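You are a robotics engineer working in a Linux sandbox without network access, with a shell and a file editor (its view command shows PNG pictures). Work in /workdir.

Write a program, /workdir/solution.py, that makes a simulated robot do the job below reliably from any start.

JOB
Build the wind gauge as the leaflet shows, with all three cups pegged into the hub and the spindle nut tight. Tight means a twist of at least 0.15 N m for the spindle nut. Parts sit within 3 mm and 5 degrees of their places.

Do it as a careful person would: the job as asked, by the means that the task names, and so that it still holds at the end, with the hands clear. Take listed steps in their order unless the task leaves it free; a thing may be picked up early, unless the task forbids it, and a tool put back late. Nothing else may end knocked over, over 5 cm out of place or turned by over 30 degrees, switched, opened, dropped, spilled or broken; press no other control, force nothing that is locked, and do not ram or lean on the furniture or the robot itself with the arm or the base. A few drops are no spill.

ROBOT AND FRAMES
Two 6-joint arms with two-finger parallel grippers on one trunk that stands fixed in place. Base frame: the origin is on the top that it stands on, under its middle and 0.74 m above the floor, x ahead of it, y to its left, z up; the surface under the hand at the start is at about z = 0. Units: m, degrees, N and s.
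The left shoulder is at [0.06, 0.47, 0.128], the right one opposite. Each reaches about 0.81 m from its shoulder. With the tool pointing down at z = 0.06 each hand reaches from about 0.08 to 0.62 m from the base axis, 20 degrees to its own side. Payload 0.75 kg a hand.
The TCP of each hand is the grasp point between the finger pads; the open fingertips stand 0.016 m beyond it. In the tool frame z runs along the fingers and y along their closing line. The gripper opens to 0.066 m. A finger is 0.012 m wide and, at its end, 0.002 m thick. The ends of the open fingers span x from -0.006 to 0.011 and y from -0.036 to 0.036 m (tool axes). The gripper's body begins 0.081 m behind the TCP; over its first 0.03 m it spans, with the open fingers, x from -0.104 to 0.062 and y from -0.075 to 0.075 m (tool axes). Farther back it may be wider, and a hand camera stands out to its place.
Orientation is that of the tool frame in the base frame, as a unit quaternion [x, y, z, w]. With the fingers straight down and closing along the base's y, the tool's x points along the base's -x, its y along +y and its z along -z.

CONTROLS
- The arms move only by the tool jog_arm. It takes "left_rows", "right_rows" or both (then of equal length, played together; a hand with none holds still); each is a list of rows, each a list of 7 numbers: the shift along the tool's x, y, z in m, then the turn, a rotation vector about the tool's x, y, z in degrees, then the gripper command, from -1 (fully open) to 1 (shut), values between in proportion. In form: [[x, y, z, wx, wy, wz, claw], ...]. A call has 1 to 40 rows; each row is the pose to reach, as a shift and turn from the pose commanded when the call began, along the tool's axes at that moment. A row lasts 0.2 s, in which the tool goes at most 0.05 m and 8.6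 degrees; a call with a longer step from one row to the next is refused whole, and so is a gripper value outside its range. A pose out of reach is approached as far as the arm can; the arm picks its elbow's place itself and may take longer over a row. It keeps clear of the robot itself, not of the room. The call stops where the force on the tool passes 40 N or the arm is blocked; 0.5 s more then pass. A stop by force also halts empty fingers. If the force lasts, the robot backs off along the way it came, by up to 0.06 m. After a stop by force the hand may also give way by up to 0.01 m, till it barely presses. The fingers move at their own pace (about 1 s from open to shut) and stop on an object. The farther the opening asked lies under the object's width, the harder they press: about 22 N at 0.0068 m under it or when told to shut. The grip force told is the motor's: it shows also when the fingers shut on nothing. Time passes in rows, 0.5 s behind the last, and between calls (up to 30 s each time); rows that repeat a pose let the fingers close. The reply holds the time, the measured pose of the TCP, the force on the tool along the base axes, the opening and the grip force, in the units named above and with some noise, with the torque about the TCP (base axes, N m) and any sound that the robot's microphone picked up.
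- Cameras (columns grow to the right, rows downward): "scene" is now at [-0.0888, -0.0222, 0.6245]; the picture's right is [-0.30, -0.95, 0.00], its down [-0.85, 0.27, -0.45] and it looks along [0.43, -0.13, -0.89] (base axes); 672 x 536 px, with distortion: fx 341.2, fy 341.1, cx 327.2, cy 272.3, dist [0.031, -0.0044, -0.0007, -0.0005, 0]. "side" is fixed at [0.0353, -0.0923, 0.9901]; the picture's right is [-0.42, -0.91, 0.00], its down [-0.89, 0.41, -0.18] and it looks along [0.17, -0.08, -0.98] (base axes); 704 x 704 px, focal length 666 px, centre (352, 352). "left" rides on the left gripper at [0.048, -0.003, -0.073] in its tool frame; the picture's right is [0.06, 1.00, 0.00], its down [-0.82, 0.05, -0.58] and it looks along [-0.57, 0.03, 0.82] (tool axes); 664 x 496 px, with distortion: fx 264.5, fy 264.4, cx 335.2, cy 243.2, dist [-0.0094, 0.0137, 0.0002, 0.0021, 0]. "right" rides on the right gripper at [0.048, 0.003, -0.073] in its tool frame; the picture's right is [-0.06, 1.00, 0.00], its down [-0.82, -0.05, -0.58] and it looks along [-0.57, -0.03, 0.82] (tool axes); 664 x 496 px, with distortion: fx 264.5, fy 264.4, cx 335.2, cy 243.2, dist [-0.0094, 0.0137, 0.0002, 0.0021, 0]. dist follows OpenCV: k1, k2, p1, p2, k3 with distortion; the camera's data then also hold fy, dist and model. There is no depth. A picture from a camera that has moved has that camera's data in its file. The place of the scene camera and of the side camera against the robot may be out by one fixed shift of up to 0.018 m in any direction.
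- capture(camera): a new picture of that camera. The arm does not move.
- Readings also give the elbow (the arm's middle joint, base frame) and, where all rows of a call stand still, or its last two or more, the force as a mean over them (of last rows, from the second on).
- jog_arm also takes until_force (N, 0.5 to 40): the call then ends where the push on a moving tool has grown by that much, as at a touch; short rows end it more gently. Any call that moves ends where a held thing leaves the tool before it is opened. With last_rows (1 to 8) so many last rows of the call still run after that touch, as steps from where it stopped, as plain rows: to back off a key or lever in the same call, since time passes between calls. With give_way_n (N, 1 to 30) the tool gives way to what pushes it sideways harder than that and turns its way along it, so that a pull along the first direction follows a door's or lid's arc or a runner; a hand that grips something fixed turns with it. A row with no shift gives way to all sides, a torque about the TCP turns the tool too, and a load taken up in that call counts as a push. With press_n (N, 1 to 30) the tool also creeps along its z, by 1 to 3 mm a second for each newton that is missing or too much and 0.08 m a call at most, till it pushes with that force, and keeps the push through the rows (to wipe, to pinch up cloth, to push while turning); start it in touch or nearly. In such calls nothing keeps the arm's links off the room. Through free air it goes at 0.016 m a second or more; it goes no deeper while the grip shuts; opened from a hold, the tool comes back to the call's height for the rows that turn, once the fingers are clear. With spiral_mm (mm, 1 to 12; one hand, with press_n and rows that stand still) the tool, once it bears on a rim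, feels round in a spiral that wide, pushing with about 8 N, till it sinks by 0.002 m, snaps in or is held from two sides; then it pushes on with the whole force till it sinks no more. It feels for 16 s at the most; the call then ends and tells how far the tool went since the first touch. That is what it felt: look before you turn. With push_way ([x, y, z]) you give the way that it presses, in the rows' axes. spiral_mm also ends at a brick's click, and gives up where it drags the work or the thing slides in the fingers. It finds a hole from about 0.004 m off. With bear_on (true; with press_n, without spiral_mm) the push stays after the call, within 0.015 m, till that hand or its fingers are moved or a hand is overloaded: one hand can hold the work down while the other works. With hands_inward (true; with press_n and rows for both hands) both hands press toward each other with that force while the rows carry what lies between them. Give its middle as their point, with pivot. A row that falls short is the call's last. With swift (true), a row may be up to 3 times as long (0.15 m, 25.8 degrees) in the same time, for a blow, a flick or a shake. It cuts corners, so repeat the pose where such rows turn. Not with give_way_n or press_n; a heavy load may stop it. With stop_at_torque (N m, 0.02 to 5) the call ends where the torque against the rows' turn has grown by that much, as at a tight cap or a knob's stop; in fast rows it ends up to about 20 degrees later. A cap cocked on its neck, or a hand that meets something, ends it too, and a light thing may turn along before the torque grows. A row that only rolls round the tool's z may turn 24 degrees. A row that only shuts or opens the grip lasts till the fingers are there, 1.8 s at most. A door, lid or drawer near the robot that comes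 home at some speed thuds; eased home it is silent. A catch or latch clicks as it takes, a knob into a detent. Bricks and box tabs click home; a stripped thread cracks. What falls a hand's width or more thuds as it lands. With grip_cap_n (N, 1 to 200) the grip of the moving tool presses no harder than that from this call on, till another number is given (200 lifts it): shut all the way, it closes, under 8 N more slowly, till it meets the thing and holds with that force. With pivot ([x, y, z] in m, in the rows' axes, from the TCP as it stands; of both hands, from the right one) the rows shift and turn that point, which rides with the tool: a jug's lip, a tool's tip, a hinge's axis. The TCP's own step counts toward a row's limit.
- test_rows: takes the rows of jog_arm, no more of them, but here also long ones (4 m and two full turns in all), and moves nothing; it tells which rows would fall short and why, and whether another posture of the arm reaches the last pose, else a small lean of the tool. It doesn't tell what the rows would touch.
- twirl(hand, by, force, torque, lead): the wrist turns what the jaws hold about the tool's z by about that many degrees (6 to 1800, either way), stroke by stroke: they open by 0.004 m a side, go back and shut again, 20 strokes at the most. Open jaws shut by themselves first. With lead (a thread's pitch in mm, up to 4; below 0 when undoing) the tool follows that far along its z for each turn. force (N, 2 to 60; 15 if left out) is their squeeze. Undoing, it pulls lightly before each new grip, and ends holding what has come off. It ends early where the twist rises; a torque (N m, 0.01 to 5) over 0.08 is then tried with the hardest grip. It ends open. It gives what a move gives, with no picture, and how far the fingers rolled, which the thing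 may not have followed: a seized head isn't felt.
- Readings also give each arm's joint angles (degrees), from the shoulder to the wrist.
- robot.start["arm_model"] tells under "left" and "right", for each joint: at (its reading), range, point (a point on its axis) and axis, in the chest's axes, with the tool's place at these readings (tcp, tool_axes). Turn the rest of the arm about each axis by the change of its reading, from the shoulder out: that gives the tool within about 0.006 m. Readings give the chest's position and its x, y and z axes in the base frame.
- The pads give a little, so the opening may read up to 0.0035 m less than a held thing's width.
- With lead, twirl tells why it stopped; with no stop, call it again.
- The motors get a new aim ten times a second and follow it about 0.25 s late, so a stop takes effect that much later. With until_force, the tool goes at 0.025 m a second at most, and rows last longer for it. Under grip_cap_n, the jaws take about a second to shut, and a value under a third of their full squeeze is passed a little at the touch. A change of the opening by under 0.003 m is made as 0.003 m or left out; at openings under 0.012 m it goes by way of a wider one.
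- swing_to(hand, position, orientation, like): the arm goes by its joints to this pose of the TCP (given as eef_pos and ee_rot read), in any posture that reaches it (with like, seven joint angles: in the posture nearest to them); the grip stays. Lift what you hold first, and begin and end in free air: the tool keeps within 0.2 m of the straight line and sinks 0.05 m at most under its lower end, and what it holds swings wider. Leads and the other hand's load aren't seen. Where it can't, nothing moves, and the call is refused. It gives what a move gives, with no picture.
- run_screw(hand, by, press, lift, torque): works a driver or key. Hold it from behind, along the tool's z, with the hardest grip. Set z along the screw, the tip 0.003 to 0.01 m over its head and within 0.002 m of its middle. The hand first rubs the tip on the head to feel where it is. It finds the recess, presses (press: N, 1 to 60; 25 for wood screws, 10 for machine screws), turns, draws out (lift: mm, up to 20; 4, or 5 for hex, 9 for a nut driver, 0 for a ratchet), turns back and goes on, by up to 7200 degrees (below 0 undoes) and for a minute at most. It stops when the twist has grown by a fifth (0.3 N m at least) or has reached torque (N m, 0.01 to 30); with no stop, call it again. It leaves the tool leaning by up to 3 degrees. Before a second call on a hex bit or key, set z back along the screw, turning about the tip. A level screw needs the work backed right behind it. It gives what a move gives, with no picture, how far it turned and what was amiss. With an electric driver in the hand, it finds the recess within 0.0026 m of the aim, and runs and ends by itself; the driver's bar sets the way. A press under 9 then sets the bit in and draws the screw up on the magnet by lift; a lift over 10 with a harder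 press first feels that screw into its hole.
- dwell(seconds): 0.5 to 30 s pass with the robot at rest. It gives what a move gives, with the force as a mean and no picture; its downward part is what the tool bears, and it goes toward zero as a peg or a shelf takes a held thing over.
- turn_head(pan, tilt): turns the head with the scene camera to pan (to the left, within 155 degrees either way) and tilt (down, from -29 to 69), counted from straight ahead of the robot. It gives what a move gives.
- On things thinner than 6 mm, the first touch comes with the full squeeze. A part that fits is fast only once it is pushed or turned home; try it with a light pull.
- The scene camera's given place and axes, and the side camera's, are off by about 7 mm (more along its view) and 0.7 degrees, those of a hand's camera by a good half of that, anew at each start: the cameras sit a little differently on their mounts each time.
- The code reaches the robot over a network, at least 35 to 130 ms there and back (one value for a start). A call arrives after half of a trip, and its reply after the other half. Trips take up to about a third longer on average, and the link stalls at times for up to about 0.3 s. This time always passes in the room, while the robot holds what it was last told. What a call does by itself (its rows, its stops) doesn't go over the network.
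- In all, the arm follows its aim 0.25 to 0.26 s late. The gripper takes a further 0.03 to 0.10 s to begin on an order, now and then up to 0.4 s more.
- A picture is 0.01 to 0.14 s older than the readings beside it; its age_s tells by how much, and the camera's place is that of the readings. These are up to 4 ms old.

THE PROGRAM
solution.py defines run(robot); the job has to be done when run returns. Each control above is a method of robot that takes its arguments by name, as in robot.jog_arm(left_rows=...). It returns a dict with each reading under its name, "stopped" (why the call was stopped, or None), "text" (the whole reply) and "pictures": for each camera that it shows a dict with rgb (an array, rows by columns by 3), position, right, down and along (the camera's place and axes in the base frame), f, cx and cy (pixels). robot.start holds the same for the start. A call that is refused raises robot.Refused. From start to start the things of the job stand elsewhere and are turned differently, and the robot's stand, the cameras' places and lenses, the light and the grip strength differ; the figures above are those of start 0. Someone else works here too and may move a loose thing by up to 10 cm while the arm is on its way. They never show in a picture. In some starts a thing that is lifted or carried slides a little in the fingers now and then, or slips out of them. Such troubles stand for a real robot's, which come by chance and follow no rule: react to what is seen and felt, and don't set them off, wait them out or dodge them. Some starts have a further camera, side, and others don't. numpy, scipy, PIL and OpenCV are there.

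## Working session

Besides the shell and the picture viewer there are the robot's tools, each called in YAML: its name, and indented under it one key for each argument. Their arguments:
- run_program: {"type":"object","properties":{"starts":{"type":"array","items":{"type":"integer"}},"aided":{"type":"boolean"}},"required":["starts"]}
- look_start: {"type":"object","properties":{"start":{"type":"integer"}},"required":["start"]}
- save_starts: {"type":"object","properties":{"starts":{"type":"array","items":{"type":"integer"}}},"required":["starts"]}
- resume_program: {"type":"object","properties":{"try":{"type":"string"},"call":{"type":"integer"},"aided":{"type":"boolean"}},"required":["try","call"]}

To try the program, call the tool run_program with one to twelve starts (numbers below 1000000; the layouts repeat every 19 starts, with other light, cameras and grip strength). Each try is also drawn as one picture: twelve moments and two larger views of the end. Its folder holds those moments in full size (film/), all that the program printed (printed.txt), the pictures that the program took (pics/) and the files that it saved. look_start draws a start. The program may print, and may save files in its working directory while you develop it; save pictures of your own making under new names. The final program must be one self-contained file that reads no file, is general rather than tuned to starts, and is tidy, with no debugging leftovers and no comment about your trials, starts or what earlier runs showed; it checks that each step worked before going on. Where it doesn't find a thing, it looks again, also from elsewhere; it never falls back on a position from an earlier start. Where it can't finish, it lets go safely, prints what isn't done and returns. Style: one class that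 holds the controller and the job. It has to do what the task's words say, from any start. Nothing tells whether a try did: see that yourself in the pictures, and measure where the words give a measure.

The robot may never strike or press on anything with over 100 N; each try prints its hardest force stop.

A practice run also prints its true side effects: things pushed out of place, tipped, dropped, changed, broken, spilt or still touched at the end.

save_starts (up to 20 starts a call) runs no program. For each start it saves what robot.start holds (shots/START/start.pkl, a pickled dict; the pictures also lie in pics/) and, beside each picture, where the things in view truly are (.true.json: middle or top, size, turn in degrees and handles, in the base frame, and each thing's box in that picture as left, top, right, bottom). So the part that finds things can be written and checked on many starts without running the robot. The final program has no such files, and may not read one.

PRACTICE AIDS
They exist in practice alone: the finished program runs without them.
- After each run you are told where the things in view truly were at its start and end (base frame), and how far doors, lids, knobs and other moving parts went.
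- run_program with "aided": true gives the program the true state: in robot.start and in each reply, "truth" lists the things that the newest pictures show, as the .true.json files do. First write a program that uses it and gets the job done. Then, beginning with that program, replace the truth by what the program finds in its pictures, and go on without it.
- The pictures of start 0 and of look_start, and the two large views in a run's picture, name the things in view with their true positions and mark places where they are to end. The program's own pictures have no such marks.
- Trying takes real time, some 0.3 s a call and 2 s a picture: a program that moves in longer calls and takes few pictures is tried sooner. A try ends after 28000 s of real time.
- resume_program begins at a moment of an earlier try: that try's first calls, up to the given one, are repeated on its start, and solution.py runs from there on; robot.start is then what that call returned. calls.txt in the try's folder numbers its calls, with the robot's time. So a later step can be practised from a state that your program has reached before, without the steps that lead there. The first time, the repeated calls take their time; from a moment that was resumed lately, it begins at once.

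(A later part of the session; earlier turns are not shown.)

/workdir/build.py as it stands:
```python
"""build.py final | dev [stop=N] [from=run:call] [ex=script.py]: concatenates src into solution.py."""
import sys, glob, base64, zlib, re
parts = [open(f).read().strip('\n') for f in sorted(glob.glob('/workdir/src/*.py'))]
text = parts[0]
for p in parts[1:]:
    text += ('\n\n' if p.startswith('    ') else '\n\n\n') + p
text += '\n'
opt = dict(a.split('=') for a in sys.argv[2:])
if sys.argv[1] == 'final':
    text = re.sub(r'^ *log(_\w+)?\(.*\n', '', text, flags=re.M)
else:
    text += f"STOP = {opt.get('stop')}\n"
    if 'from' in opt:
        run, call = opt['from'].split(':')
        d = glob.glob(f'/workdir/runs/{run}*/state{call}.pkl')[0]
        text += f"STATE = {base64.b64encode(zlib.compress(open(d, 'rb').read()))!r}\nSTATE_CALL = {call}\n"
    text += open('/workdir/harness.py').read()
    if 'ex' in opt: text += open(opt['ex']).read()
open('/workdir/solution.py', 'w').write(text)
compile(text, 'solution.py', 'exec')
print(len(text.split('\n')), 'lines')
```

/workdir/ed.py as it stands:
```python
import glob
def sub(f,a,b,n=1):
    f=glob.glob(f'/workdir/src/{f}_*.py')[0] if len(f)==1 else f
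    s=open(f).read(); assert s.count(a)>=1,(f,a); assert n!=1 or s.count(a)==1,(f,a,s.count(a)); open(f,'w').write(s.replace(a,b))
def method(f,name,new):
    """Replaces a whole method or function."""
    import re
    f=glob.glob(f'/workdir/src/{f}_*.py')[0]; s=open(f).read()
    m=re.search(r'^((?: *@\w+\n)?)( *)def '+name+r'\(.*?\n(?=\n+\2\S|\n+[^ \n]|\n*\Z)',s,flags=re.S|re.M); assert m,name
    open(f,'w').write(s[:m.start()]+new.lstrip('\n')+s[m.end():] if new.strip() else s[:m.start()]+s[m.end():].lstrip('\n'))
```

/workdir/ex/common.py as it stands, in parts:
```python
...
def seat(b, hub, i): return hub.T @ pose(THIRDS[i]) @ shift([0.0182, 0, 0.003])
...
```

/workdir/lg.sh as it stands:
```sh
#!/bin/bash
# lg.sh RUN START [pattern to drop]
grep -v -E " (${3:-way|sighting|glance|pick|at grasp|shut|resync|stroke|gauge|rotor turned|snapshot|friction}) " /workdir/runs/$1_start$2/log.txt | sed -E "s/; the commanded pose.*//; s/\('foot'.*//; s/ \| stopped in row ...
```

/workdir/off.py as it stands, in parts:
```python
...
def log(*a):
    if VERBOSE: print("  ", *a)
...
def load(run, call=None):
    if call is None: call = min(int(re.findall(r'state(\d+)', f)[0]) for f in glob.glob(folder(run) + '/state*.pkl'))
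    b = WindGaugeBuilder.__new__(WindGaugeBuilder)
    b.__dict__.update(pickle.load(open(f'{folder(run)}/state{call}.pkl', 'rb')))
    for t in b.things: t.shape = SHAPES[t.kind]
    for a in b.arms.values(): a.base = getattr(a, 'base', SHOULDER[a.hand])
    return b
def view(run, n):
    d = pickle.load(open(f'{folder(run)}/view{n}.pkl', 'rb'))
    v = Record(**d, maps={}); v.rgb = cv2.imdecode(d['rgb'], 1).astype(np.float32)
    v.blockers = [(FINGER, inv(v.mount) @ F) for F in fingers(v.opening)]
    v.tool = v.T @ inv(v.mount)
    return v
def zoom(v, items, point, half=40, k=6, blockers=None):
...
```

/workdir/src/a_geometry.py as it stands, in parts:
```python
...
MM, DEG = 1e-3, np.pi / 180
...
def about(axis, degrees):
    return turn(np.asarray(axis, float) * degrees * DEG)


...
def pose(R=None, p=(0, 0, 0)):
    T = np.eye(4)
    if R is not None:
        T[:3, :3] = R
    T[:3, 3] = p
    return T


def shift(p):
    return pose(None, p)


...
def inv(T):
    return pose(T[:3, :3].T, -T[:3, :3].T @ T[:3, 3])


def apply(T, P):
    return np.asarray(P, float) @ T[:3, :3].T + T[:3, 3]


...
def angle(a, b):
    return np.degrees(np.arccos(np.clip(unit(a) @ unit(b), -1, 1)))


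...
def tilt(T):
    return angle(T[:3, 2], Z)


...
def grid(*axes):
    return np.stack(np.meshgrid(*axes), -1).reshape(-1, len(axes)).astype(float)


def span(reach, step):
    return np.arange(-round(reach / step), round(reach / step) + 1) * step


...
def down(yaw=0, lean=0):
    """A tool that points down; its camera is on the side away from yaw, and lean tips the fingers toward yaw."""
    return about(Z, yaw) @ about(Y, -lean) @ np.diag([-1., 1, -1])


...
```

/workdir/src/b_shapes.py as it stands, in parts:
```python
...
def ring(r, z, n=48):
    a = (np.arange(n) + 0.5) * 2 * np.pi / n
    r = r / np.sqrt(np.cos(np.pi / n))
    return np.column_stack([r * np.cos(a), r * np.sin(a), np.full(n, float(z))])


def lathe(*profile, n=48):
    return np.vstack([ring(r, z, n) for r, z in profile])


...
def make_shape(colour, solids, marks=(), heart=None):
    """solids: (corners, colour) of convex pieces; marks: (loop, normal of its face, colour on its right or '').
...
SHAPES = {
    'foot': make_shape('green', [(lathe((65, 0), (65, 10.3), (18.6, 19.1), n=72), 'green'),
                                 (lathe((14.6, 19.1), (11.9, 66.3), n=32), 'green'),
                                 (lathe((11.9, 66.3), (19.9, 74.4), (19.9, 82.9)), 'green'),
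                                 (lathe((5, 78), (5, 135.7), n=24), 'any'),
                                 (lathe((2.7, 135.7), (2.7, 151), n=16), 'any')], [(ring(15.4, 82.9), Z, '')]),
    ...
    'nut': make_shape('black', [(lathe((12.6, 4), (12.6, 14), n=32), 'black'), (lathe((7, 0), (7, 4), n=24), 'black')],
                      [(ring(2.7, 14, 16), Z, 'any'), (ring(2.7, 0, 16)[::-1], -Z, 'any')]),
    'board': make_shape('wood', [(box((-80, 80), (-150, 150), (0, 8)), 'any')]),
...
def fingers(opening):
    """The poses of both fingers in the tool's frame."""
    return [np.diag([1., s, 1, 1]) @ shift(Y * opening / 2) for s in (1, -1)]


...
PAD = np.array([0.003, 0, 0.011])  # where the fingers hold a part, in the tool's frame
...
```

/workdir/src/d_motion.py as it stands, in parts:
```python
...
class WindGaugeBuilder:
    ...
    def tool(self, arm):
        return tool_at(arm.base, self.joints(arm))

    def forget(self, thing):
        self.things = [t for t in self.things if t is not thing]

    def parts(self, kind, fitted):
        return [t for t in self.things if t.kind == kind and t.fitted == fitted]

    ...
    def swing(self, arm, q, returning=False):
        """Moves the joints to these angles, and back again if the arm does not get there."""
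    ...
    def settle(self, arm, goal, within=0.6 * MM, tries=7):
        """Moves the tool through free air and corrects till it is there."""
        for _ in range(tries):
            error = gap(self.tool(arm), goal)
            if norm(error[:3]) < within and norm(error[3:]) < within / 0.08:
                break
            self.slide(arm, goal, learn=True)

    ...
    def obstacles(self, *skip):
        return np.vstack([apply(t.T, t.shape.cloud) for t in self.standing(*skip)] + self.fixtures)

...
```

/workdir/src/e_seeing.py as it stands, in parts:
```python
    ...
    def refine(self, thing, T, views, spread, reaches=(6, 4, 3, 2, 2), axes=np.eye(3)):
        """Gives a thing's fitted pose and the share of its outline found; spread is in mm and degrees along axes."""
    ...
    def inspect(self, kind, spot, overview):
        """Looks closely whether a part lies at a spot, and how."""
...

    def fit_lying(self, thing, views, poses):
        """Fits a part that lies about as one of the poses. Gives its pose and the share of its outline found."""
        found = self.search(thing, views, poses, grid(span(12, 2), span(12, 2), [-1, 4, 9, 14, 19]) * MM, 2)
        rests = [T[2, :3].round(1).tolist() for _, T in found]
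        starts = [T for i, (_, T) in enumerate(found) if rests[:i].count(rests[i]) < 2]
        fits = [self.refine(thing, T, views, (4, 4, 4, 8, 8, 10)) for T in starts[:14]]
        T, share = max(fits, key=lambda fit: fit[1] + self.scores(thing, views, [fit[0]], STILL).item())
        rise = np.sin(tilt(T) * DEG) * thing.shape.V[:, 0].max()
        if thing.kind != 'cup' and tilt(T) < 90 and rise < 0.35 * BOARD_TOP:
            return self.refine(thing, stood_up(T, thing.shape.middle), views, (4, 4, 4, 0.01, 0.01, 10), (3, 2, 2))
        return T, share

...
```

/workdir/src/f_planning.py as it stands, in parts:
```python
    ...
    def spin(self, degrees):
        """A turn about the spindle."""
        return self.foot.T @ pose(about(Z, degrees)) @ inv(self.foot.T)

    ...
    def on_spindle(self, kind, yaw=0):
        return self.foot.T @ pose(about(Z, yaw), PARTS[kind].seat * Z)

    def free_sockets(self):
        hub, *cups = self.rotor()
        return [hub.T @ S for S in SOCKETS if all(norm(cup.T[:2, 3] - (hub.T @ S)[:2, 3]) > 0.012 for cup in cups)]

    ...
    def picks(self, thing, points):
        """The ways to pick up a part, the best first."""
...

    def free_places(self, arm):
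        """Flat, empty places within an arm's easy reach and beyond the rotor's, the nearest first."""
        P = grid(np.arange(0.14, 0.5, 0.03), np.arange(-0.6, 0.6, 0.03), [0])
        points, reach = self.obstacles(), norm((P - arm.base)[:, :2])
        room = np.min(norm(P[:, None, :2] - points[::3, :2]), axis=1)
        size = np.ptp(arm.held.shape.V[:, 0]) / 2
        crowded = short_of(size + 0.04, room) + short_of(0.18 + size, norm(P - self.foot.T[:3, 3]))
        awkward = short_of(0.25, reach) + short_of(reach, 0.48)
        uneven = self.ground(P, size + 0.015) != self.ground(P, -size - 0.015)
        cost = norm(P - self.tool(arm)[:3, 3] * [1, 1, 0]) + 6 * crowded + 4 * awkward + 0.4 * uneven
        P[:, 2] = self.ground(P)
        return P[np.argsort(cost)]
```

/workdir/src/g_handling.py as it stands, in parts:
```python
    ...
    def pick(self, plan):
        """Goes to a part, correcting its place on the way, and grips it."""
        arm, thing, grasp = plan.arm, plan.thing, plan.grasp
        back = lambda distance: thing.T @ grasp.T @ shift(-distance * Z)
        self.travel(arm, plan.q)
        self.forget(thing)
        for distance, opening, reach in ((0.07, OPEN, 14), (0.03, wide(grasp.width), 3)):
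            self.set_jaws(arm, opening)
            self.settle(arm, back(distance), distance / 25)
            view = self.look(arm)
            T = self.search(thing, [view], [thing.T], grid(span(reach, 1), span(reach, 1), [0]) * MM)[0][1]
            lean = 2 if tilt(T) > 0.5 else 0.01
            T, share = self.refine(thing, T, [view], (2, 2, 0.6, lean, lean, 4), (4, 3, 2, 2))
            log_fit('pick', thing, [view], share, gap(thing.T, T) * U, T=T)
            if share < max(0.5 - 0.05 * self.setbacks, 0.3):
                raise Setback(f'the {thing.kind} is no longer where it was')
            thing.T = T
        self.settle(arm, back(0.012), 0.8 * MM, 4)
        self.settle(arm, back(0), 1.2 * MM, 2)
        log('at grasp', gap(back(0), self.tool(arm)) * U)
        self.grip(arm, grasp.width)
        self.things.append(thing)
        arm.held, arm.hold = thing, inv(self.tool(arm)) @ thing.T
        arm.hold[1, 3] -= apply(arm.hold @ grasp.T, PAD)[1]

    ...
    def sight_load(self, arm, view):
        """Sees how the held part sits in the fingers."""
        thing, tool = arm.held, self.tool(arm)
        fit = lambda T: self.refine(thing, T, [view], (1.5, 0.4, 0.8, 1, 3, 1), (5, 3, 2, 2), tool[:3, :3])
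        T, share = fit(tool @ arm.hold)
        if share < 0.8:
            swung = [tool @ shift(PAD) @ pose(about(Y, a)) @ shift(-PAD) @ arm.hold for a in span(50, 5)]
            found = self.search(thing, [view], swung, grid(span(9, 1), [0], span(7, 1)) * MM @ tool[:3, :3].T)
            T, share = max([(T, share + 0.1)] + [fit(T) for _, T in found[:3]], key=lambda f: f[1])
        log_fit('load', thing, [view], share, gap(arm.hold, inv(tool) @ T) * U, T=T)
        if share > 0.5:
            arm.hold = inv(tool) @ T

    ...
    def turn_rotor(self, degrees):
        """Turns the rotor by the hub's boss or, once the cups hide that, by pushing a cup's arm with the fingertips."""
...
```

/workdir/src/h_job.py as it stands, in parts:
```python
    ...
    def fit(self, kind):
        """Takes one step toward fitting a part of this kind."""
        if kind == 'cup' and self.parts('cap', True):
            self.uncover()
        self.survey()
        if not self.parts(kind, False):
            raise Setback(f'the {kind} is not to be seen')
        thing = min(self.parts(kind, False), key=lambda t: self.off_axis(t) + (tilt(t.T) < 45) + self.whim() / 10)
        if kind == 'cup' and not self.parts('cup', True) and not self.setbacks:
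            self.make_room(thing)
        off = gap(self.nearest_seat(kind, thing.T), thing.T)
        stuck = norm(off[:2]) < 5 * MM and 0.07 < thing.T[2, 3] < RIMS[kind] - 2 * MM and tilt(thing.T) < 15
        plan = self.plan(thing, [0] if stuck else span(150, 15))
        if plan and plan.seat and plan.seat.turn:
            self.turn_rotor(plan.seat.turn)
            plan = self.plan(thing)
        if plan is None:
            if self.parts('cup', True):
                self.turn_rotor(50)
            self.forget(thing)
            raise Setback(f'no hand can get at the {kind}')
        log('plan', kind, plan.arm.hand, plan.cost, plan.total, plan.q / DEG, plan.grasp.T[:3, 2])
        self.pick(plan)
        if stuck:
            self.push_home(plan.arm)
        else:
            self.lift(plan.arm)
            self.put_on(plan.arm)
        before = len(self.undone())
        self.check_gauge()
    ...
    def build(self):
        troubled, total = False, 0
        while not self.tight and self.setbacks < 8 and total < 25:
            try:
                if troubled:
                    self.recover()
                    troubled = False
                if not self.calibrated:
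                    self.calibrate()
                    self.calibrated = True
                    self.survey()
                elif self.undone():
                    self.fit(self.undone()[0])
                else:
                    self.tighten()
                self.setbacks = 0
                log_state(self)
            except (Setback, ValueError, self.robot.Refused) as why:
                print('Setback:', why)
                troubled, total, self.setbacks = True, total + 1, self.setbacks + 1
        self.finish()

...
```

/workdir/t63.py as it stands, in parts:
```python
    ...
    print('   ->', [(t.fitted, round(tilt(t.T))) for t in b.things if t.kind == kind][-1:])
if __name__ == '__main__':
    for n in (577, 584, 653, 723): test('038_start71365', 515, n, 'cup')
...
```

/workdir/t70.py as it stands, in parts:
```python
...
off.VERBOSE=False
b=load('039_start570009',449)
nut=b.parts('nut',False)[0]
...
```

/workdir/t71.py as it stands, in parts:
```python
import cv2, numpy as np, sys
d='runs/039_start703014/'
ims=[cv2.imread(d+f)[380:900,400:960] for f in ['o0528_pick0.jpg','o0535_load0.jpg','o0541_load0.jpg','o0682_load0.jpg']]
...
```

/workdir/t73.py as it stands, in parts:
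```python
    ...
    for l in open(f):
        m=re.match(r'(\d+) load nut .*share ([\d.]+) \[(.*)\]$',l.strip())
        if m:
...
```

View /workdir/v/a.png

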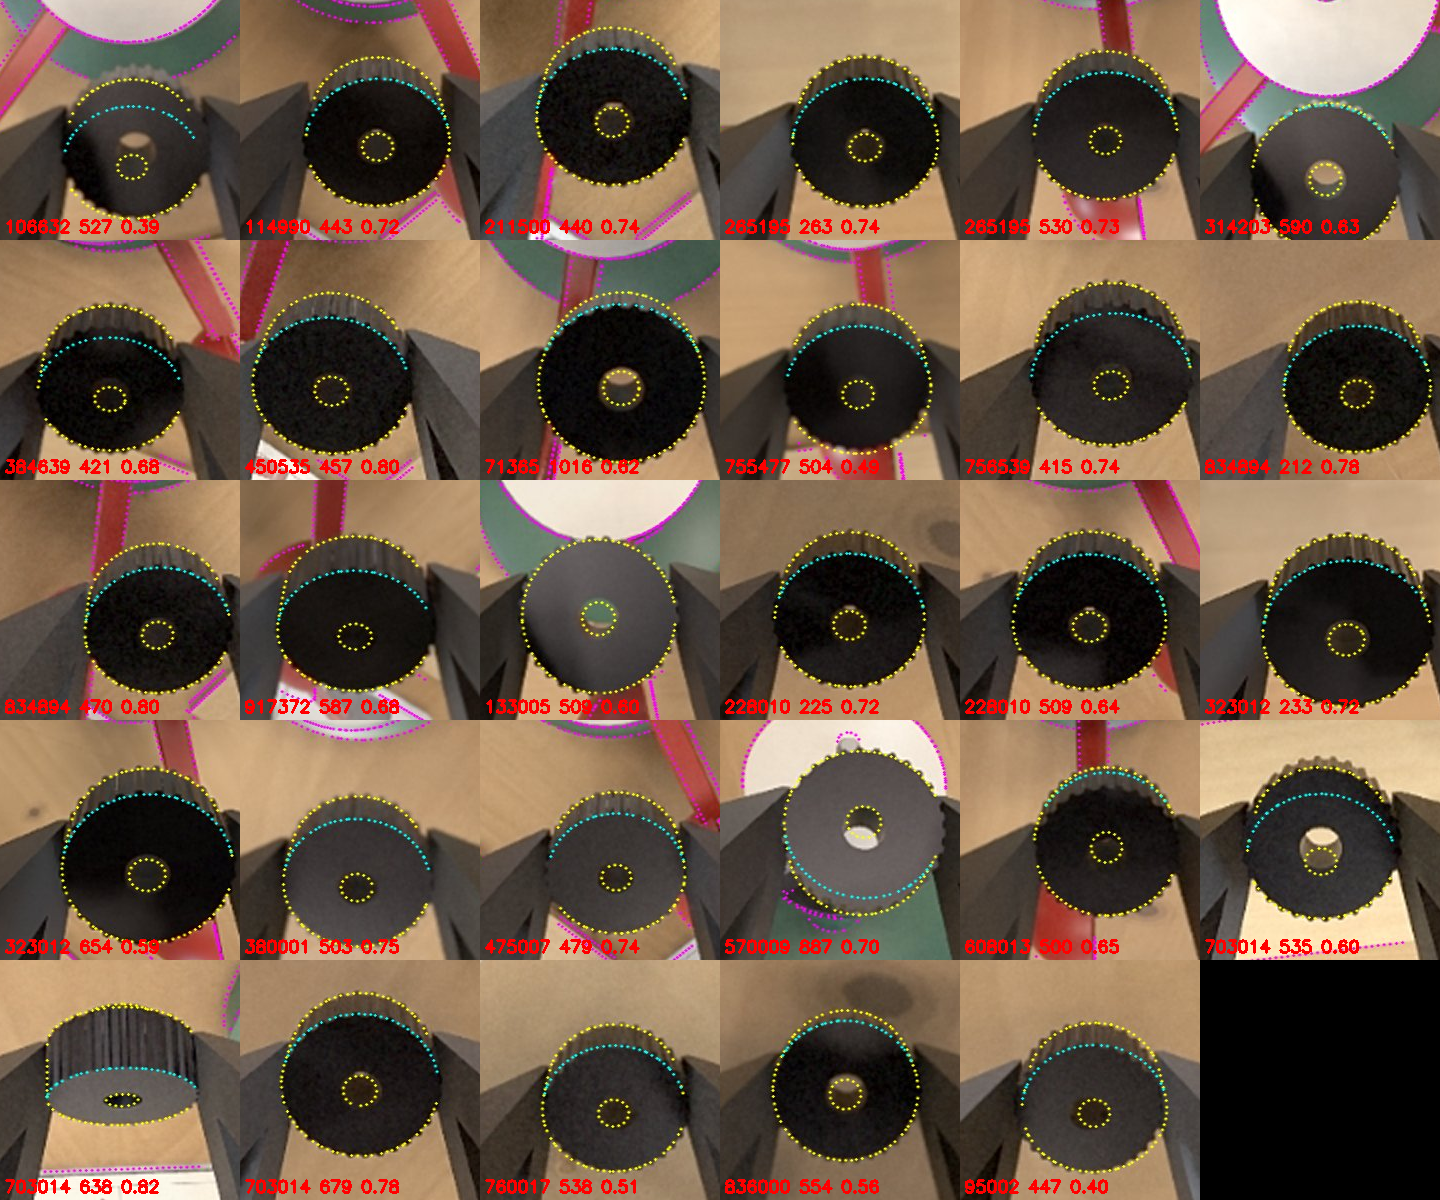

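```bash
cd /workdir && cat > t74.py <<'E'
import off, glob, re, sys, pickle
from off import *
off.VERBOSE=False
def nut(bore=2.7, rim=None, side='black', R=12.6):
    marks=[(ring(bore, 14, 16), Z, 'any'), (ring(bore, 0, 16)[::-1], -Z, 'any')]
    if rim: marks.append((ring(R, 14, 32)[::-1], Z, rim))
    return make_shape('black', [(lathe((R, 4), (R, 14), n=32), side), (lathe((7, 0), (7, 4), n=24), side)], marks)
def cases():
    for f in sorted(glob.glob('runs/03[1589]_start*/log.txt')):
        for l in open(f):
            m=re.match(r'(\d+) load nut .*share ([\d.]+) \[(.*)\]$',l.strip())
            if m: yield f[5:-8], int(m[1])
b=load('039_start570009',449); b.things=[]
def hold(lean, dx=0, dz=0):
    G=pose(down(0,lean), (4+5+2*abs(np.sin(lean*DEG)))*MM*Z - down(0,lean)@PAD)
    return shift([dx,0,dz])@inv(G)
def lean_of(H): return np.degrees(np.arctan2(H[0,2], -H[2,2]))
def glob_fit(v, shape):
    thing=Record(kind='nut',shape=shape)
    search=Record(kind='nut',shape=SHAPES['nut'])
    found=b.search(search,[v],[v.tool@hold(a) for a in span(60,5)], grid(span(9, 1), [0], span(7, 1)) * MM @ v.tool[:3, :3].T)
    return [b.refine(thing,T,[v],(1.5, 0.4, 0.8, 1, 3, 1), (5, 3, 2, 2), v.tool[:3,:3]) for _,T in found]
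if __name__=='__main__':
    ims=[]
    models={'old':nut(),'any':nut(3.2,'any','any'),'rimblack':nut(3.2,'black','any'),'rimany':nut(3.2,'any')}
    for run,n in [('038_start106632',527),('039_start608013',500),('039_start703014',535),('039_start95002',447),('038_start755477',504),('038_start384639',421)]:
        v=view(run,n); row=[]
        for k,s in models.items():
            fits=sorted(glob_fit(v,s),key=lambda f:-f[1])
            T=fits[0][0]; H=inv(v.tool)@T
            print(run,k,[(round(lean_of(inv(v.tool)@T)),round(sh,2)) for T,sh in fits[:9]])
            row.append(zoom(v,[(s,T)],apply(T,s.middle),55,2))
        ims.append(np.vstack(row))
    cv2.imwrite('v/a.png',np.hstack(ims))
E
time python3 t74.py | sed 's/np.float64//g' | cut -c1-200
```

```text
038_start106632 old [(-15, (0.45)), (-10, (0.42)), (60, (0.41)), (-5, (0.38)), (0, (0.38)), (21, (0.37)), (-19, (0.37)), (50, (0.36)), (45, (0.36))]
038_start106632 any [(-15, (0.44)), (30, (0.43)), (40, (0.41)), (-55, (0.4)), (-19, (0.4)), (60, (0.39)), (-10, (0.38)), (25, (0.38)), (20, (0.38))]
038_start106632 rimblack [(-15, (0.41)), (-55, (0.4)), (30, (0.4)), (20, (0.39)), (39, (0.38)), (60, (0.37)), (25, (0.35)), (35, (0.35)), (16, (0.35))]
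038_start106632 rimany [(30, (0.43)), (-15, (0.41)), (25, (0.41)), (20, (0.4)), (40, (0.39)), (-10, (0.37)), (35, (0.37)), (-19, (0.37)), (0, (0.35))]
039_start608013 old [(20, (0.59)), (9, (0.56)), (25, (0.55)), (0, (0.53)), (4, (0.52)), (-13, (0.51)), (29, (0.49)), (-9, (0.46)), (41, (0.46))]
039_start608013 any [(0, (0.69)), (20, (0.66)), (-1, (0.63)), (25, (0.63)), (4, (0.62)), (29, (0.61)), (10, (0.59)), (-8, (0.55)), (-13, (0.55))]
039_start608013 rimblack [(21, (0.66)), (25, (0.62)), (29, (0.59)), (0, (0.58)), (4, (0.53)), (10, (0.5)), (-5, (0.47)), (41, (0.45)), (-13, (0.44))]
039_start608013 rimany [(20, (0.67)), (0, (0.65)), (-1, (0.65)), (25, (0.63)), (29, (0.6)), (3, (0.6)), (9, (0.55)), (-8, (0.52)), (-13, (0.5))]
039_start703014 old [(5, (0.63)), (-5, (0.62)), (0, (0.6)), (9, (0.59)), (38, (0.57)), (36, (0.57)), (15, (0.56)), (25, (0.55)), (20, (0.54))]
039_start703014 any [(1, (0.64)), (20, (0.63)), (35, (0.63)), (16, (0.61)), (5, (0.6)), (25, (0.59)), (30, (0.58)), (38, (0.58)), (10, (0.57))]
039_start703014 rimblack [(20, (0.61)), (34, (0.6)), (15, (0.59)), (30, (0.59)), (25, (0.58)), (38, (0.56)), (5, (0.54)), (0, (0.52)), (10, (0.51))]
039_start703014 rimany [(34, (0.61)), (0, (0.6)), (20, (0.6)), (16, (0.6)), (5, (0.58)), (38, (0.57)), (30, (0.57)), (25, (0.56)), (10, (0.56))]
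039_start95002 old [(-14, (0.41)), (10, (0.35)), (5, (0.35)), (39, (0.34)), (-55, (0.34)), (15, (0.33)), (55, (0.33)), (45, (0.33)), (35, (0.32))]
039_start95002 any [(25, (0.44)), (0, (0.44)), (35, (0.44)), (-19, (0.43)), (20, (0.43)), (30, (0.42)), (-13, (0.42)), (10, (0.42)), (-4, (0.42))]
039_start95002 rimblack [(20, (0.44)), (35, (0.41)), (30, (0.4)), (25, (0.39)), (0, (0.38)), (-45, (0.38)), (-55, (0.38)), (11, (0.37)), (16, (0.36))]
039_start95002 rimany [(20, (0.44)), (35, (0.42)), (0, (0.42)), (-14, (0.41)), (25, (0.4)), (15, (0.39)), (10, (0.38)), (30, (0.38)), (39, (0.37))]
038_start755477 old [(-14, (0.41)), (5, (0.4)), (0, (0.39)), (10, (0.38)), (15, (0.37)), (-5, (0.37)), (25, (0.33)), (30, (0.33)), (35, (0.33))]
038_start755477 any [(1, (0.51)), (5, (0.48)), (30, (0.46)), (21, (0.45)), (10, (0.45)), (34, (0.45)), (25, (0.44)), (15, (0.42)), (38, (0.41))]
038_start755477 rimblack [(1, (0.45)), (21, (0.44)), (30, (0.4)), (-55, (0.38)), (10, (0.38)), (34, (0.37)), (25, (0.37)), (5, (0.36)), (15, (0.36))]
038_start755477 rimany [(21, (0.48)), (1, (0.45)), (30, (0.41)), (25, (0.38)), (34, (0.38)), (15, (0.38)), (5, (0.37)), (10, (0.37)), (-55, (0.33))]
038_start384639 old [(-9, (0.71)), (-2, (0.68)), (5, (0.62)), (20, (0.58)), (0, (0.58)), (-13, (0.57)), (42, (0.54)), (9, (0.54)), (50, (0.53))]
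038_start384639 any [(-1, (0.79)), (0, (0.74)), (21, (0.72)), (3, (0.68)), (-9, (0.66)), (9, (0.62)), (14, (0.58)), (41, (0.57)), (50, (0.57))]
038_start384639 rimblack [(21, (0.69)), (-1, (0.69)), (0, (0.65)), (3, (0.61)), (30, (0.59)), (-9, (0.58)), (9, (0.56)), (33, (0.53)), (14, (0.53))]
038_start384639 rimany [(-1, (0.77)), (0, (0.73)), (21, (0.68)), (2, (0.64)), (-9, (0.64)), (9, (0.59)), (50, (0.56)), (30, (0.56)), (33, (0.56))]
real	0m8.431s
user	0m8.324s
sys	0m0.152s
```

View /workdir/v/a.png

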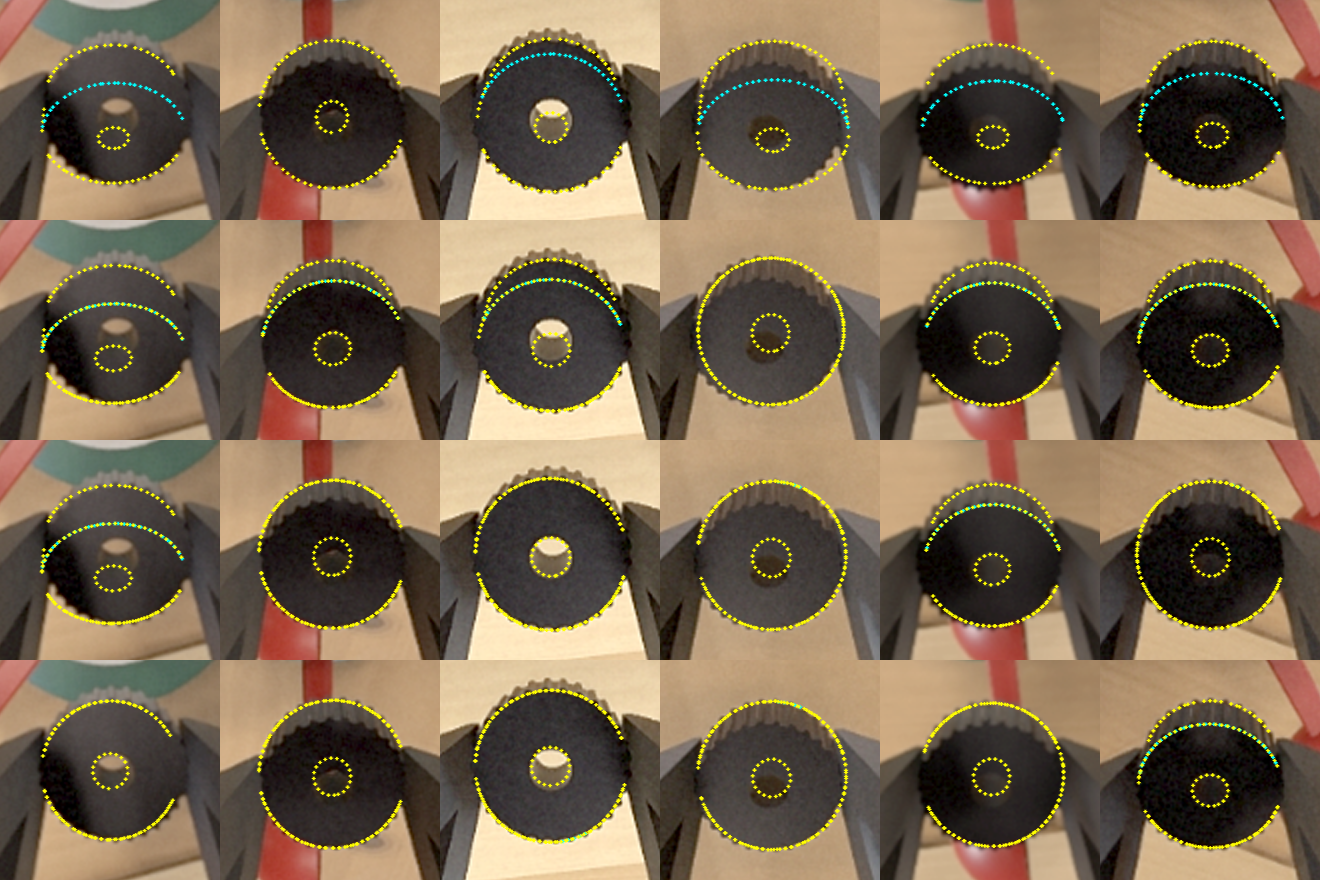

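```bash
cd /workdir && cat > t75.py <<'E'
from t74 import *
C=[]
for f in sorted(glob.glob('runs/03[1589]_start*/log.txt')):
    last=None
    for l in open(f):
        m=re.match(r'(\d+) (pick|load) (\w+) at \[(.*?)\] tilt (\d+)',l)
        if m:
            if m[2]=='load' and last and last[2]=='pick' and last[3]==m[3] and int(last[5])==0 and m[3] in('nut','bearing','cap'): C.append((f[5:-8],int(m[1]),m[3],np.array(last[4].split(),float)*MM))
            last=m
def sight(thing,v,hold,margin,lean=3):
    tool=v.tool
    fit = lambda T: b.refine(thing, T, [v], (1.5, 0.4, 0.8, 1, lean, 1), (5, 3, 2, 2), tool[:3, :3])
    T, share = fit(tool @ hold); base=share
    if share < 0.8:
        swung = [tool @ shift(PAD) @ pose(about(Y, a)) @ shift(-PAD) @ hold for a in span(50, 5)]
        shifts=grid(span(9, 1), [0], span(7, 1)) * MM @ tool[:3, :3].T
        found = b.search(thing, [v], swung, shifts)
        fits=[(T, share + 0.1)]+[fit(T) for _, T in found[:3]]
        if margin: fits.append(fit(b.search(thing,[v],[tool@hold],shifts)[0][1]))
        T, share = max(fits, key=lambda f: f[1]-margin*angle(f[0][:3,2],(tool@hold)[:3,2]))
    return (T if share>0.5 else tool@hold), share
for kind in ('nut','bearing','cap'):
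  for name,shape,margin,lean in (('old',SHAPES[kind],0,3),('m',SHAPES[kind],0.02,3),('m l2',SHAPES[kind],0.02,1.5))+((('3.1',nut(3.1),0.02,3),('3.1 l2',nut(3.1),0.02,1.5)) if kind=='nut' else ()):
    out=[]
    for run,n,k,c in C:
        if k!=kind: continue
        v=view(run,n); T0=shift(c+0.03*Z-shape.middle); H=inv(v.tool)@T0; H[1,3]-=apply(H,shape.middle)[1]
        T,sh=sight(Record(kind=kind,shape=shape),v,H,margin,lean)
        out.append((tilt(T),*(apply(inv(v.tool)@T,shape.middle)-apply(H,shape.middle))[::2]/MM,sh))
    o=np.array(out); print(kind,name,len(o),'tilt pct',np.percentile(o[:,0],[50,75,90,100]),'n>5',(o[:,0]>5).sum(),'dx',np.percentile(o[:,1],[0,10,50,90,100]),'dz',np.percentile(o[:,2],[0,10,50,90,100]),'share',o[:,3].mean().round(2))
E
time python3 t75.py | cut -c1-220
```

```text
nut old 53 tilt pct [0.5 0.9 1.2 9. ] n>5 2 dx [-2.7 -1.  -0.2  0.8  1.7] dz [-2.8 -0.5 -0.   0.4  2. ] share 0.67
nut m 53 tilt pct [0.5 0.8 1.1 1.4] n>5 0 dx [-2.9 -1.1 -0.2  0.6  1.7] dz [-2.8 -0.5 -0.   0.4  3.6] share 0.66
nut m l2 53 tilt pct [0.2 0.3 0.5 0.6] n>5 0 dx [-3.  -1.  -0.2  0.6  1.6] dz [-2.8 -0.4 -0.   0.4  3.5] share 0.66
nut 3.1 53 tilt pct [0.4 0.7 1.  1.7] n>5 0 dx [-2.9 -1.1 -0.2  0.9  1.7] dz [-2.9 -0.5 -0.   0.3  3.5] share 0.72
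nut 3.1 l2 53 tilt pct [0.2 0.3 0.4 0.6] n>5 0 dx [-3.  -1.  -0.2  0.7  1.6] dz [-2.8 -0.5 -0.   0.4  3.5] share 0.72
bearing old 46 tilt pct [0.6 0.8 1.  2.5] n>5 0 dx [-2.4 -1.3 -0.1  1.2  1.6] dz [-0.7 -0.3  0.3  1.3  6. ] share 0.83
bearing m 46 tilt pct [0.6 0.8 0.9 2.2] n>5 0 dx [-2.4 -1.2 -0.   1.2  1.6] dz [-0.7 -0.3  0.3  1.   6. ] share 0.82
bearing m l2 46 tilt pct [0.5 0.7 0.8 1.5] n>5 0 dx [-2.3 -1.2 -0.   1.2  1.6] dz [-0.8 -0.3  0.3  1.1  6. ] share 0.82
cap old 54 tilt pct [0.3 0.5 0.7 0.8] n>5 0 dx [-3.3 -1.4 -0.2  1.4  2.7] dz [-3.7 -1.3 -0.2  1.3  4.5] share 0.9
cap m 54 tilt pct [0.3 0.5 0.7 0.8] n>5 0 dx [-3.3 -1.4 -0.2  1.3  2.7] dz [-3.7 -1.3 -0.2  1.3  4.8] share 0.9
cap m l2 54 tilt pct [0.3 0.5 0.6 0.8] n>5 0 dx [-3.3 -1.4 -0.2  1.4  2.7] dz [-3.7 -1.3 -0.2  1.3  4.5] share 0.9
real	0m50.307s
user	0m48.930s
sys	0m1.091s
```

```bash
cd /workdir && cp -r src old/src_ctx9 && cat > e9.py <<'E'
from ed import *
sub('b',"[(ring(2.7, 14, 16), Z, 'any'), (ring(2.7, 0, 16)[::-1], -Z, 'any')]","[(ring(3.1, 14, 16), Z, 'any'), (ring(3.1, 0, 16)[::-1], -Z, 'any')]")
sub('g','''        """Sees how the held part sits in the fingers."""''','''        """Sees how the held part sits in the fingers. The nut and the bearing may slide there, but hardly swing."""''')
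sub('g','''            swung = [tool @ shift(PAD) @ pose(about(Y, a)) @ shift(-PAD) @ arm.hold for a in span(50, 5)]
''','''            swings = [0] if thing.kind in ('nut', 'bearing') else span(50, 5)
            swung = [tool @ shift(PAD) @ pose(about(Y, a)) @ shift(-PAD) @ arm.hold for a in swings]
''')
sub('g',"self.settle(arm, back(0), 1.2 * MM, 2)","self.settle(arm, back(0), 1.2 * MM, 3)")
sub('g','''        self.forget(thing)
        self.inspect(thing.kind, apply(thing.T, thing.shape.heart), None)
''','''        self.look_again(thing)
''')
sub('e','''    def fit_lying(self''','''    def look_again(self, thing):
        self.forget(thing)
        self.inspect(thing.kind, apply(thing.T, thing.shape.heart), None)

    def fit_lying(self''')
method('f','seats','''
    def after_turn(self, degrees, thing):
        """What is in the way of a part once the rotor has turned."""
        rotor = np.vstack([apply(t.T, t.shape.cloud) for t in self.rotor()])
        return np.vstack([self.obstacles(thing, *self.rotor()), apply(self.spin(degrees), rotor)])

    def seats(self, thing, turns=(0,)):
        """The poses that a part may take on the gauge after a turn of the rotor, with what is then in the way."""
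        if thing.kind != 'cup':
            points = self.obstacles(thing)
            return [Record(T=self.on_spindle(thing.kind, yaw), turn=0, points=points) for yaw in range(0, 360, 15)]
        return [Record(T=self.spin(by) @ T, turn=by, points=self.after_turn(by, thing))
                for by in turns for T in self.free_sockets()]
''')
sub('f','''    def free_places(self, arm):''','''    def freeing_turn(self, thing):
        """The turn of the rotor after which a hand best gets at a part, even if that turn is a little out."""
        turns = span(180 if self.free_sockets() else 60, 10)
        costs = [min([50] + [pick.cost for pick in self.picks(thing, self.after_turn(by, thing))]) for by in turns]
        return turns[np.argmin(np.convolve(np.pad(costs, 1, 'edge'), [1, 3, 1], 'valid'))]

    def free_places(self, arm):''')
sub('h',"not self.parts('cup', True) and not self.setbacks:","not self.parts('cup', True) and self.setbacks < 4:")
sub('h','''        if plan and plan.seat and plan.seat.turn:
            self.turn_rotor(plan.seat.turn)
            plan = self.plan(thing)
        if plan is None:
            if self.parts('cup', True):
                self.turn_rotor(50)
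            self.forget(thing)
''','''        degrees = plan.seat and plan.seat.turn if plan else self.parts('cup', True) and self.freeing_turn(thing)
        if degrees:
            self.turn_rotor(degrees)
            plan = self.plan(thing)
        if plan is None:
            self.look_again(thing)
''')
sub('h',"self.setbacks < 8 and total < 25","self.setbacks < 12 and total < 40")
E
python3 e9.py && sed -n 28,62p src/h_job.py && cat t65.py | head -40
```

```text
        cap.fitted = False
        self.move_away(picks[0])

    def fit(self, kind):
        """Takes one step toward fitting a part of this kind."""
        if kind == 'cup' and self.parts('cap', True):
            self.uncover()
        self.survey()
        if not self.parts(kind, False):
            raise Setback(f'the {kind} is not to be seen')
        thing = min(self.parts(kind, False), key=lambda t: self.off_axis(t) + (tilt(t.T) < 45) + self.whim() / 10)
        if kind == 'cup' and not self.parts('cup', True) and self.setbacks < 4:
            self.make_room(thing)
        off = gap(self.nearest_seat(kind, thing.T), thing.T)
        stuck = norm(off[:2]) < 5 * MM and 0.07 < thing.T[2, 3] < RIMS[kind] - 2 * MM and tilt(thing.T) < 15
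        plan = self.plan(thing, [0] if stuck else span(150, 15))
        degrees = plan.seat and plan.seat.turn if plan else self.parts('cup', True) and self.freeing_turn(thing)
        if degrees:
            self.turn_rotor(degrees)
            plan = self.plan(thing)
        if plan is None:
            self.look_again(thing)
            raise Setback(f'no hand can get at the {kind}')
        log('plan', kind, plan.arm.hand, plan.cost, plan.total, plan.q / DEG, plan.grasp.T[:3, 2])
        self.pick(plan)
        if stuck:
            self.push_home(plan.arm)
        else:
            self.lift(plan.arm)
            self.put_on(plan.arm)
        before = len(self.undone())
        self.check_gauge()
        if len(self.undone()) >= before:
            raise Setback(f'the {kind} does not sit right')

from off import *
import off, sys, time, collections
off.VERBOSE = False
last = {}
def lf(tag, thing, views, share, *a, **k): last['share'] = share
off.log_fit = lf
res = collections.defaultdict(list)
for d in sorted(glob.glob(f'/workdir/runs/{sys.argv[1]}_start*')):
    run = d.split('/')[-1]
    ns = sorted(int(re.findall(r'view(\d+)', f)[0]) for f in glob.glob(d + '/view*.pkl'))
    for st in sorted(int(re.findall(r'state(\d+)', f)[0]) for f in glob.glob(d + '/state*.pkl'))[1:]:
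        b = load(run, st)
        if b.tight: continue
        views = [view(run, k) for k in [k for k in ns if k <= st][-2:]]
        try:
            for v in views: b.register(v)
        except Setback: print('noreg', run, st); continue
        un = b.undone()
        if un:
            n = len(b.things); t0 = time.time()
            b.confirm(un[0], views)
            res['absent ' + un[0]].append((last['share'], time.time() - t0))
            if len(b.things) > n: print('FALSE', run, st, un[0], round(last['share'], 2), b.things[-1].fitted, round(tilt(b.things[-1].T))); b.things.pop()
        kind = ORDER[6 - len(un)]
        b.forget(b.parts(kind, True)[-1]); n = len(b.things); t0 = time.time()
        b.confirm(kind, views)
        res['present ' + kind].append((last['share'], time.time() - t0))
        if len(b.things) == n or not b.things[-1].fitted: print('MISS', run, st, kind, round(last['share'], 2))
for k, r in sorted(res.items()):
    r = np.array(r); print(k, len(r), (100 * np.percentile(r[:, 0], [0, 10, 50, 90, 100])).round(), 'cpu', r[:, 1].max().round(1))
```

```bash
cd /workdir && cat > e9.py <<'E'
from ed import *
sub('h','''        degrees = plan.seat and plan.seat.turn if plan else self.parts('cup', True) and self.freeing_turn(thing)
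        if degrees:
            self.turn_rotor(degrees)
            plan = self.plan(thing)
''','''        if plan is None and self.parts('cup', True):
            self.turn_rotor(self.freeing_turn(thing))
            plan = self.plan(thing)
        elif plan and plan.seat and plan.seat.turn:
            self.turn_rotor(plan.seat.turn)
            plan = self.plan(thing)
''')
E
python3 e9.py && (time python3 t65.py 039 > t65.out 2>&1 &) ; python3 build.py dev from=039_start570009:449; sleep 200; cat t65.out
```

```text
1815 lines
absent cap 11 [ 8.  8. 14. 18. 20.] cpu 1.1
absent cup 36 [0. 0. 3. 6. 8.] cpu 1.5
absent hub 12 [2. 3. 6. 6. 7.] cpu 3.8
absent nut 11 [3. 3. 5. 8. 8.] cpu 0.6
present bearing 12 [73. 79. 89. 92. 92.] cpu 0.6
present cap 11 [79. 79. 89. 96. 98.] cpu 0.1
present cup 35 [78. 82. 89. 93. 94.] cpu 0.2
present hub 12 [74. 81. 88. 93. 93.] cpu 3.2
present nut 11 [84. 88. 96. 98. 98.] cpu 0.1
real	2m28.521s
user	2m32.489s
sys	0m0.683s
```

resume_program:
  try: "039_start570009"
  call: 449

```text
start 570009: the program ran to its end; ended at 1152 s after 164 calls; force stops 0; side effects: none; picture: runs/042_start570009/film.png
truly, at the start (base frame, m): ball bearing middle [0.361, -0.202, 0.007], turned 94.0 degrees; rotor hub middle [0.332, -0.33, 0.024], turned -90.0 degrees; wind cup middle [0.152, -0.182, 0.009], turned 16.0 degrees; wind cup middle [0.339, 0.134, 0.033], turned -90.0 degrees; wind cup middle [0.422, 0.031, 0.009], turned 170.0 degrees; rain cap middle [0.243, -0.266, 0.014], turned 29.0 degrees; spindle nut middle [0.464, -0.137, 0.007], turned 113.0 degrees; wind gauge foot middle [0.337, -0.1, 0.076], turned -90.0 degrees; wind gauge cup board middle [0.337, 0.14, 0.015], turned -90.0 degrees; wind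 gauge hub board middle [0.337, -0.34, 0.012], turned -90.0 degrees; wind gauge leaflet middle [0.607, -0.097, 0.133], turned -88.0 degrees
truly, at the end (base frame, m): ball bearing middle [0.337, -0.1, 0.087], turned 113.0 degrees; rotor hub middle [0.337, -0.1, 0.11], turned -9.0 degrees; wind cup middle [0.399, -0.119, 0.119], turned -9.0 degrees; wind cup middle [0.323, -0.037, 0.119], turned 111.0 degrees; wind cup middle [0.29, -0.144, 0.119], turned -129.0 degrees; rain cap middle [0.337, -0.1, 0.131], turned -52.0 degrees; spindle nut middle [0.337, -0.1, 0.145], turned 140.0 degrees; wind gauge hub board middle [0.337, -0.34, 0.012], turned -90.0 degrees; wind gauge cup board middle [0.335, 0.14, 0.015], turned -90.0 degrees; wind gauge foot middle [0.337, -0.1, 0.076], turned -90.0 degrees
The wind gauge is built and its nut is tight.
```

```bash
cd /workdir && W=150 ./lg.sh 042 570009 "way|sighting|glance|shut|resync|stroke|gauge|seen|friction" | head -40
python3 build.py dev
```

```text
470 rotor turned 3 1.41
470 plan nut left 12.14 12.28 [ -47.4   39.5   70.2  -28.1   36.7 -136.4] [ 0.2 -0.6 -0.8]
475 pick nut at [463.5 -88.    5. ] tilt 0 share 0.93 [-0.6 -1.4  0.2 -0.   0.  -0.4]
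480 pick nut at [463.1 -87.7   5.1] tilt 0 share 0.80 [-0.4  0.2  0.1 -0.   0.   0.1]
487 at grasp [ 1.3 -0.2  2.5 -0.  -0.2 -0. ]
490 load nut at [462.3 -87.4  32.9] tilt 0 share 0.60 [ 0.1  0.2 -0.2 -0.   0.3  0. ]
493 load nut at [301.3 -73.1 178.8] tilt 1 share 0.74 [-0.1  0.2 -1.   0.  -0.5  0. ]
493 rotor turned 0 0.74
503 over [325.5 -95.7 175.5]
507 lowered nut -0.42
508 opened [-1.5 -0.4  0.9]
509 left [-0.3 -1.   2.   0.2  0.1 -0.3]
517 rotor turned 0 1.26
517 confirm nut at [ 329.3 -101.3  150.9] tilt 1 share 0.97 0.74 [ 0.   0.1 -0.1  0.8  1.  -0. ]
517 snapshot [] clock 886.00 cpu 37.07
587 TEXT jog_arm stopped in row 19 (right hand): the torque grew by the amount asked
602 twist [ 326.9 -101.   157.8] [0.10 0.12 0.07 0.09 0.18 0.23 0.27]
612 rotor turned 0 1.42
612 confirm nut at [ 329.5 -101.7  144.8] tilt 1 share 0.94 0.76 [ 0.1  0.  -6.2 -0.9  0.7  0. ]
612 snapshot [] clock 1143.70 cpu 40.65
1813 lines
```

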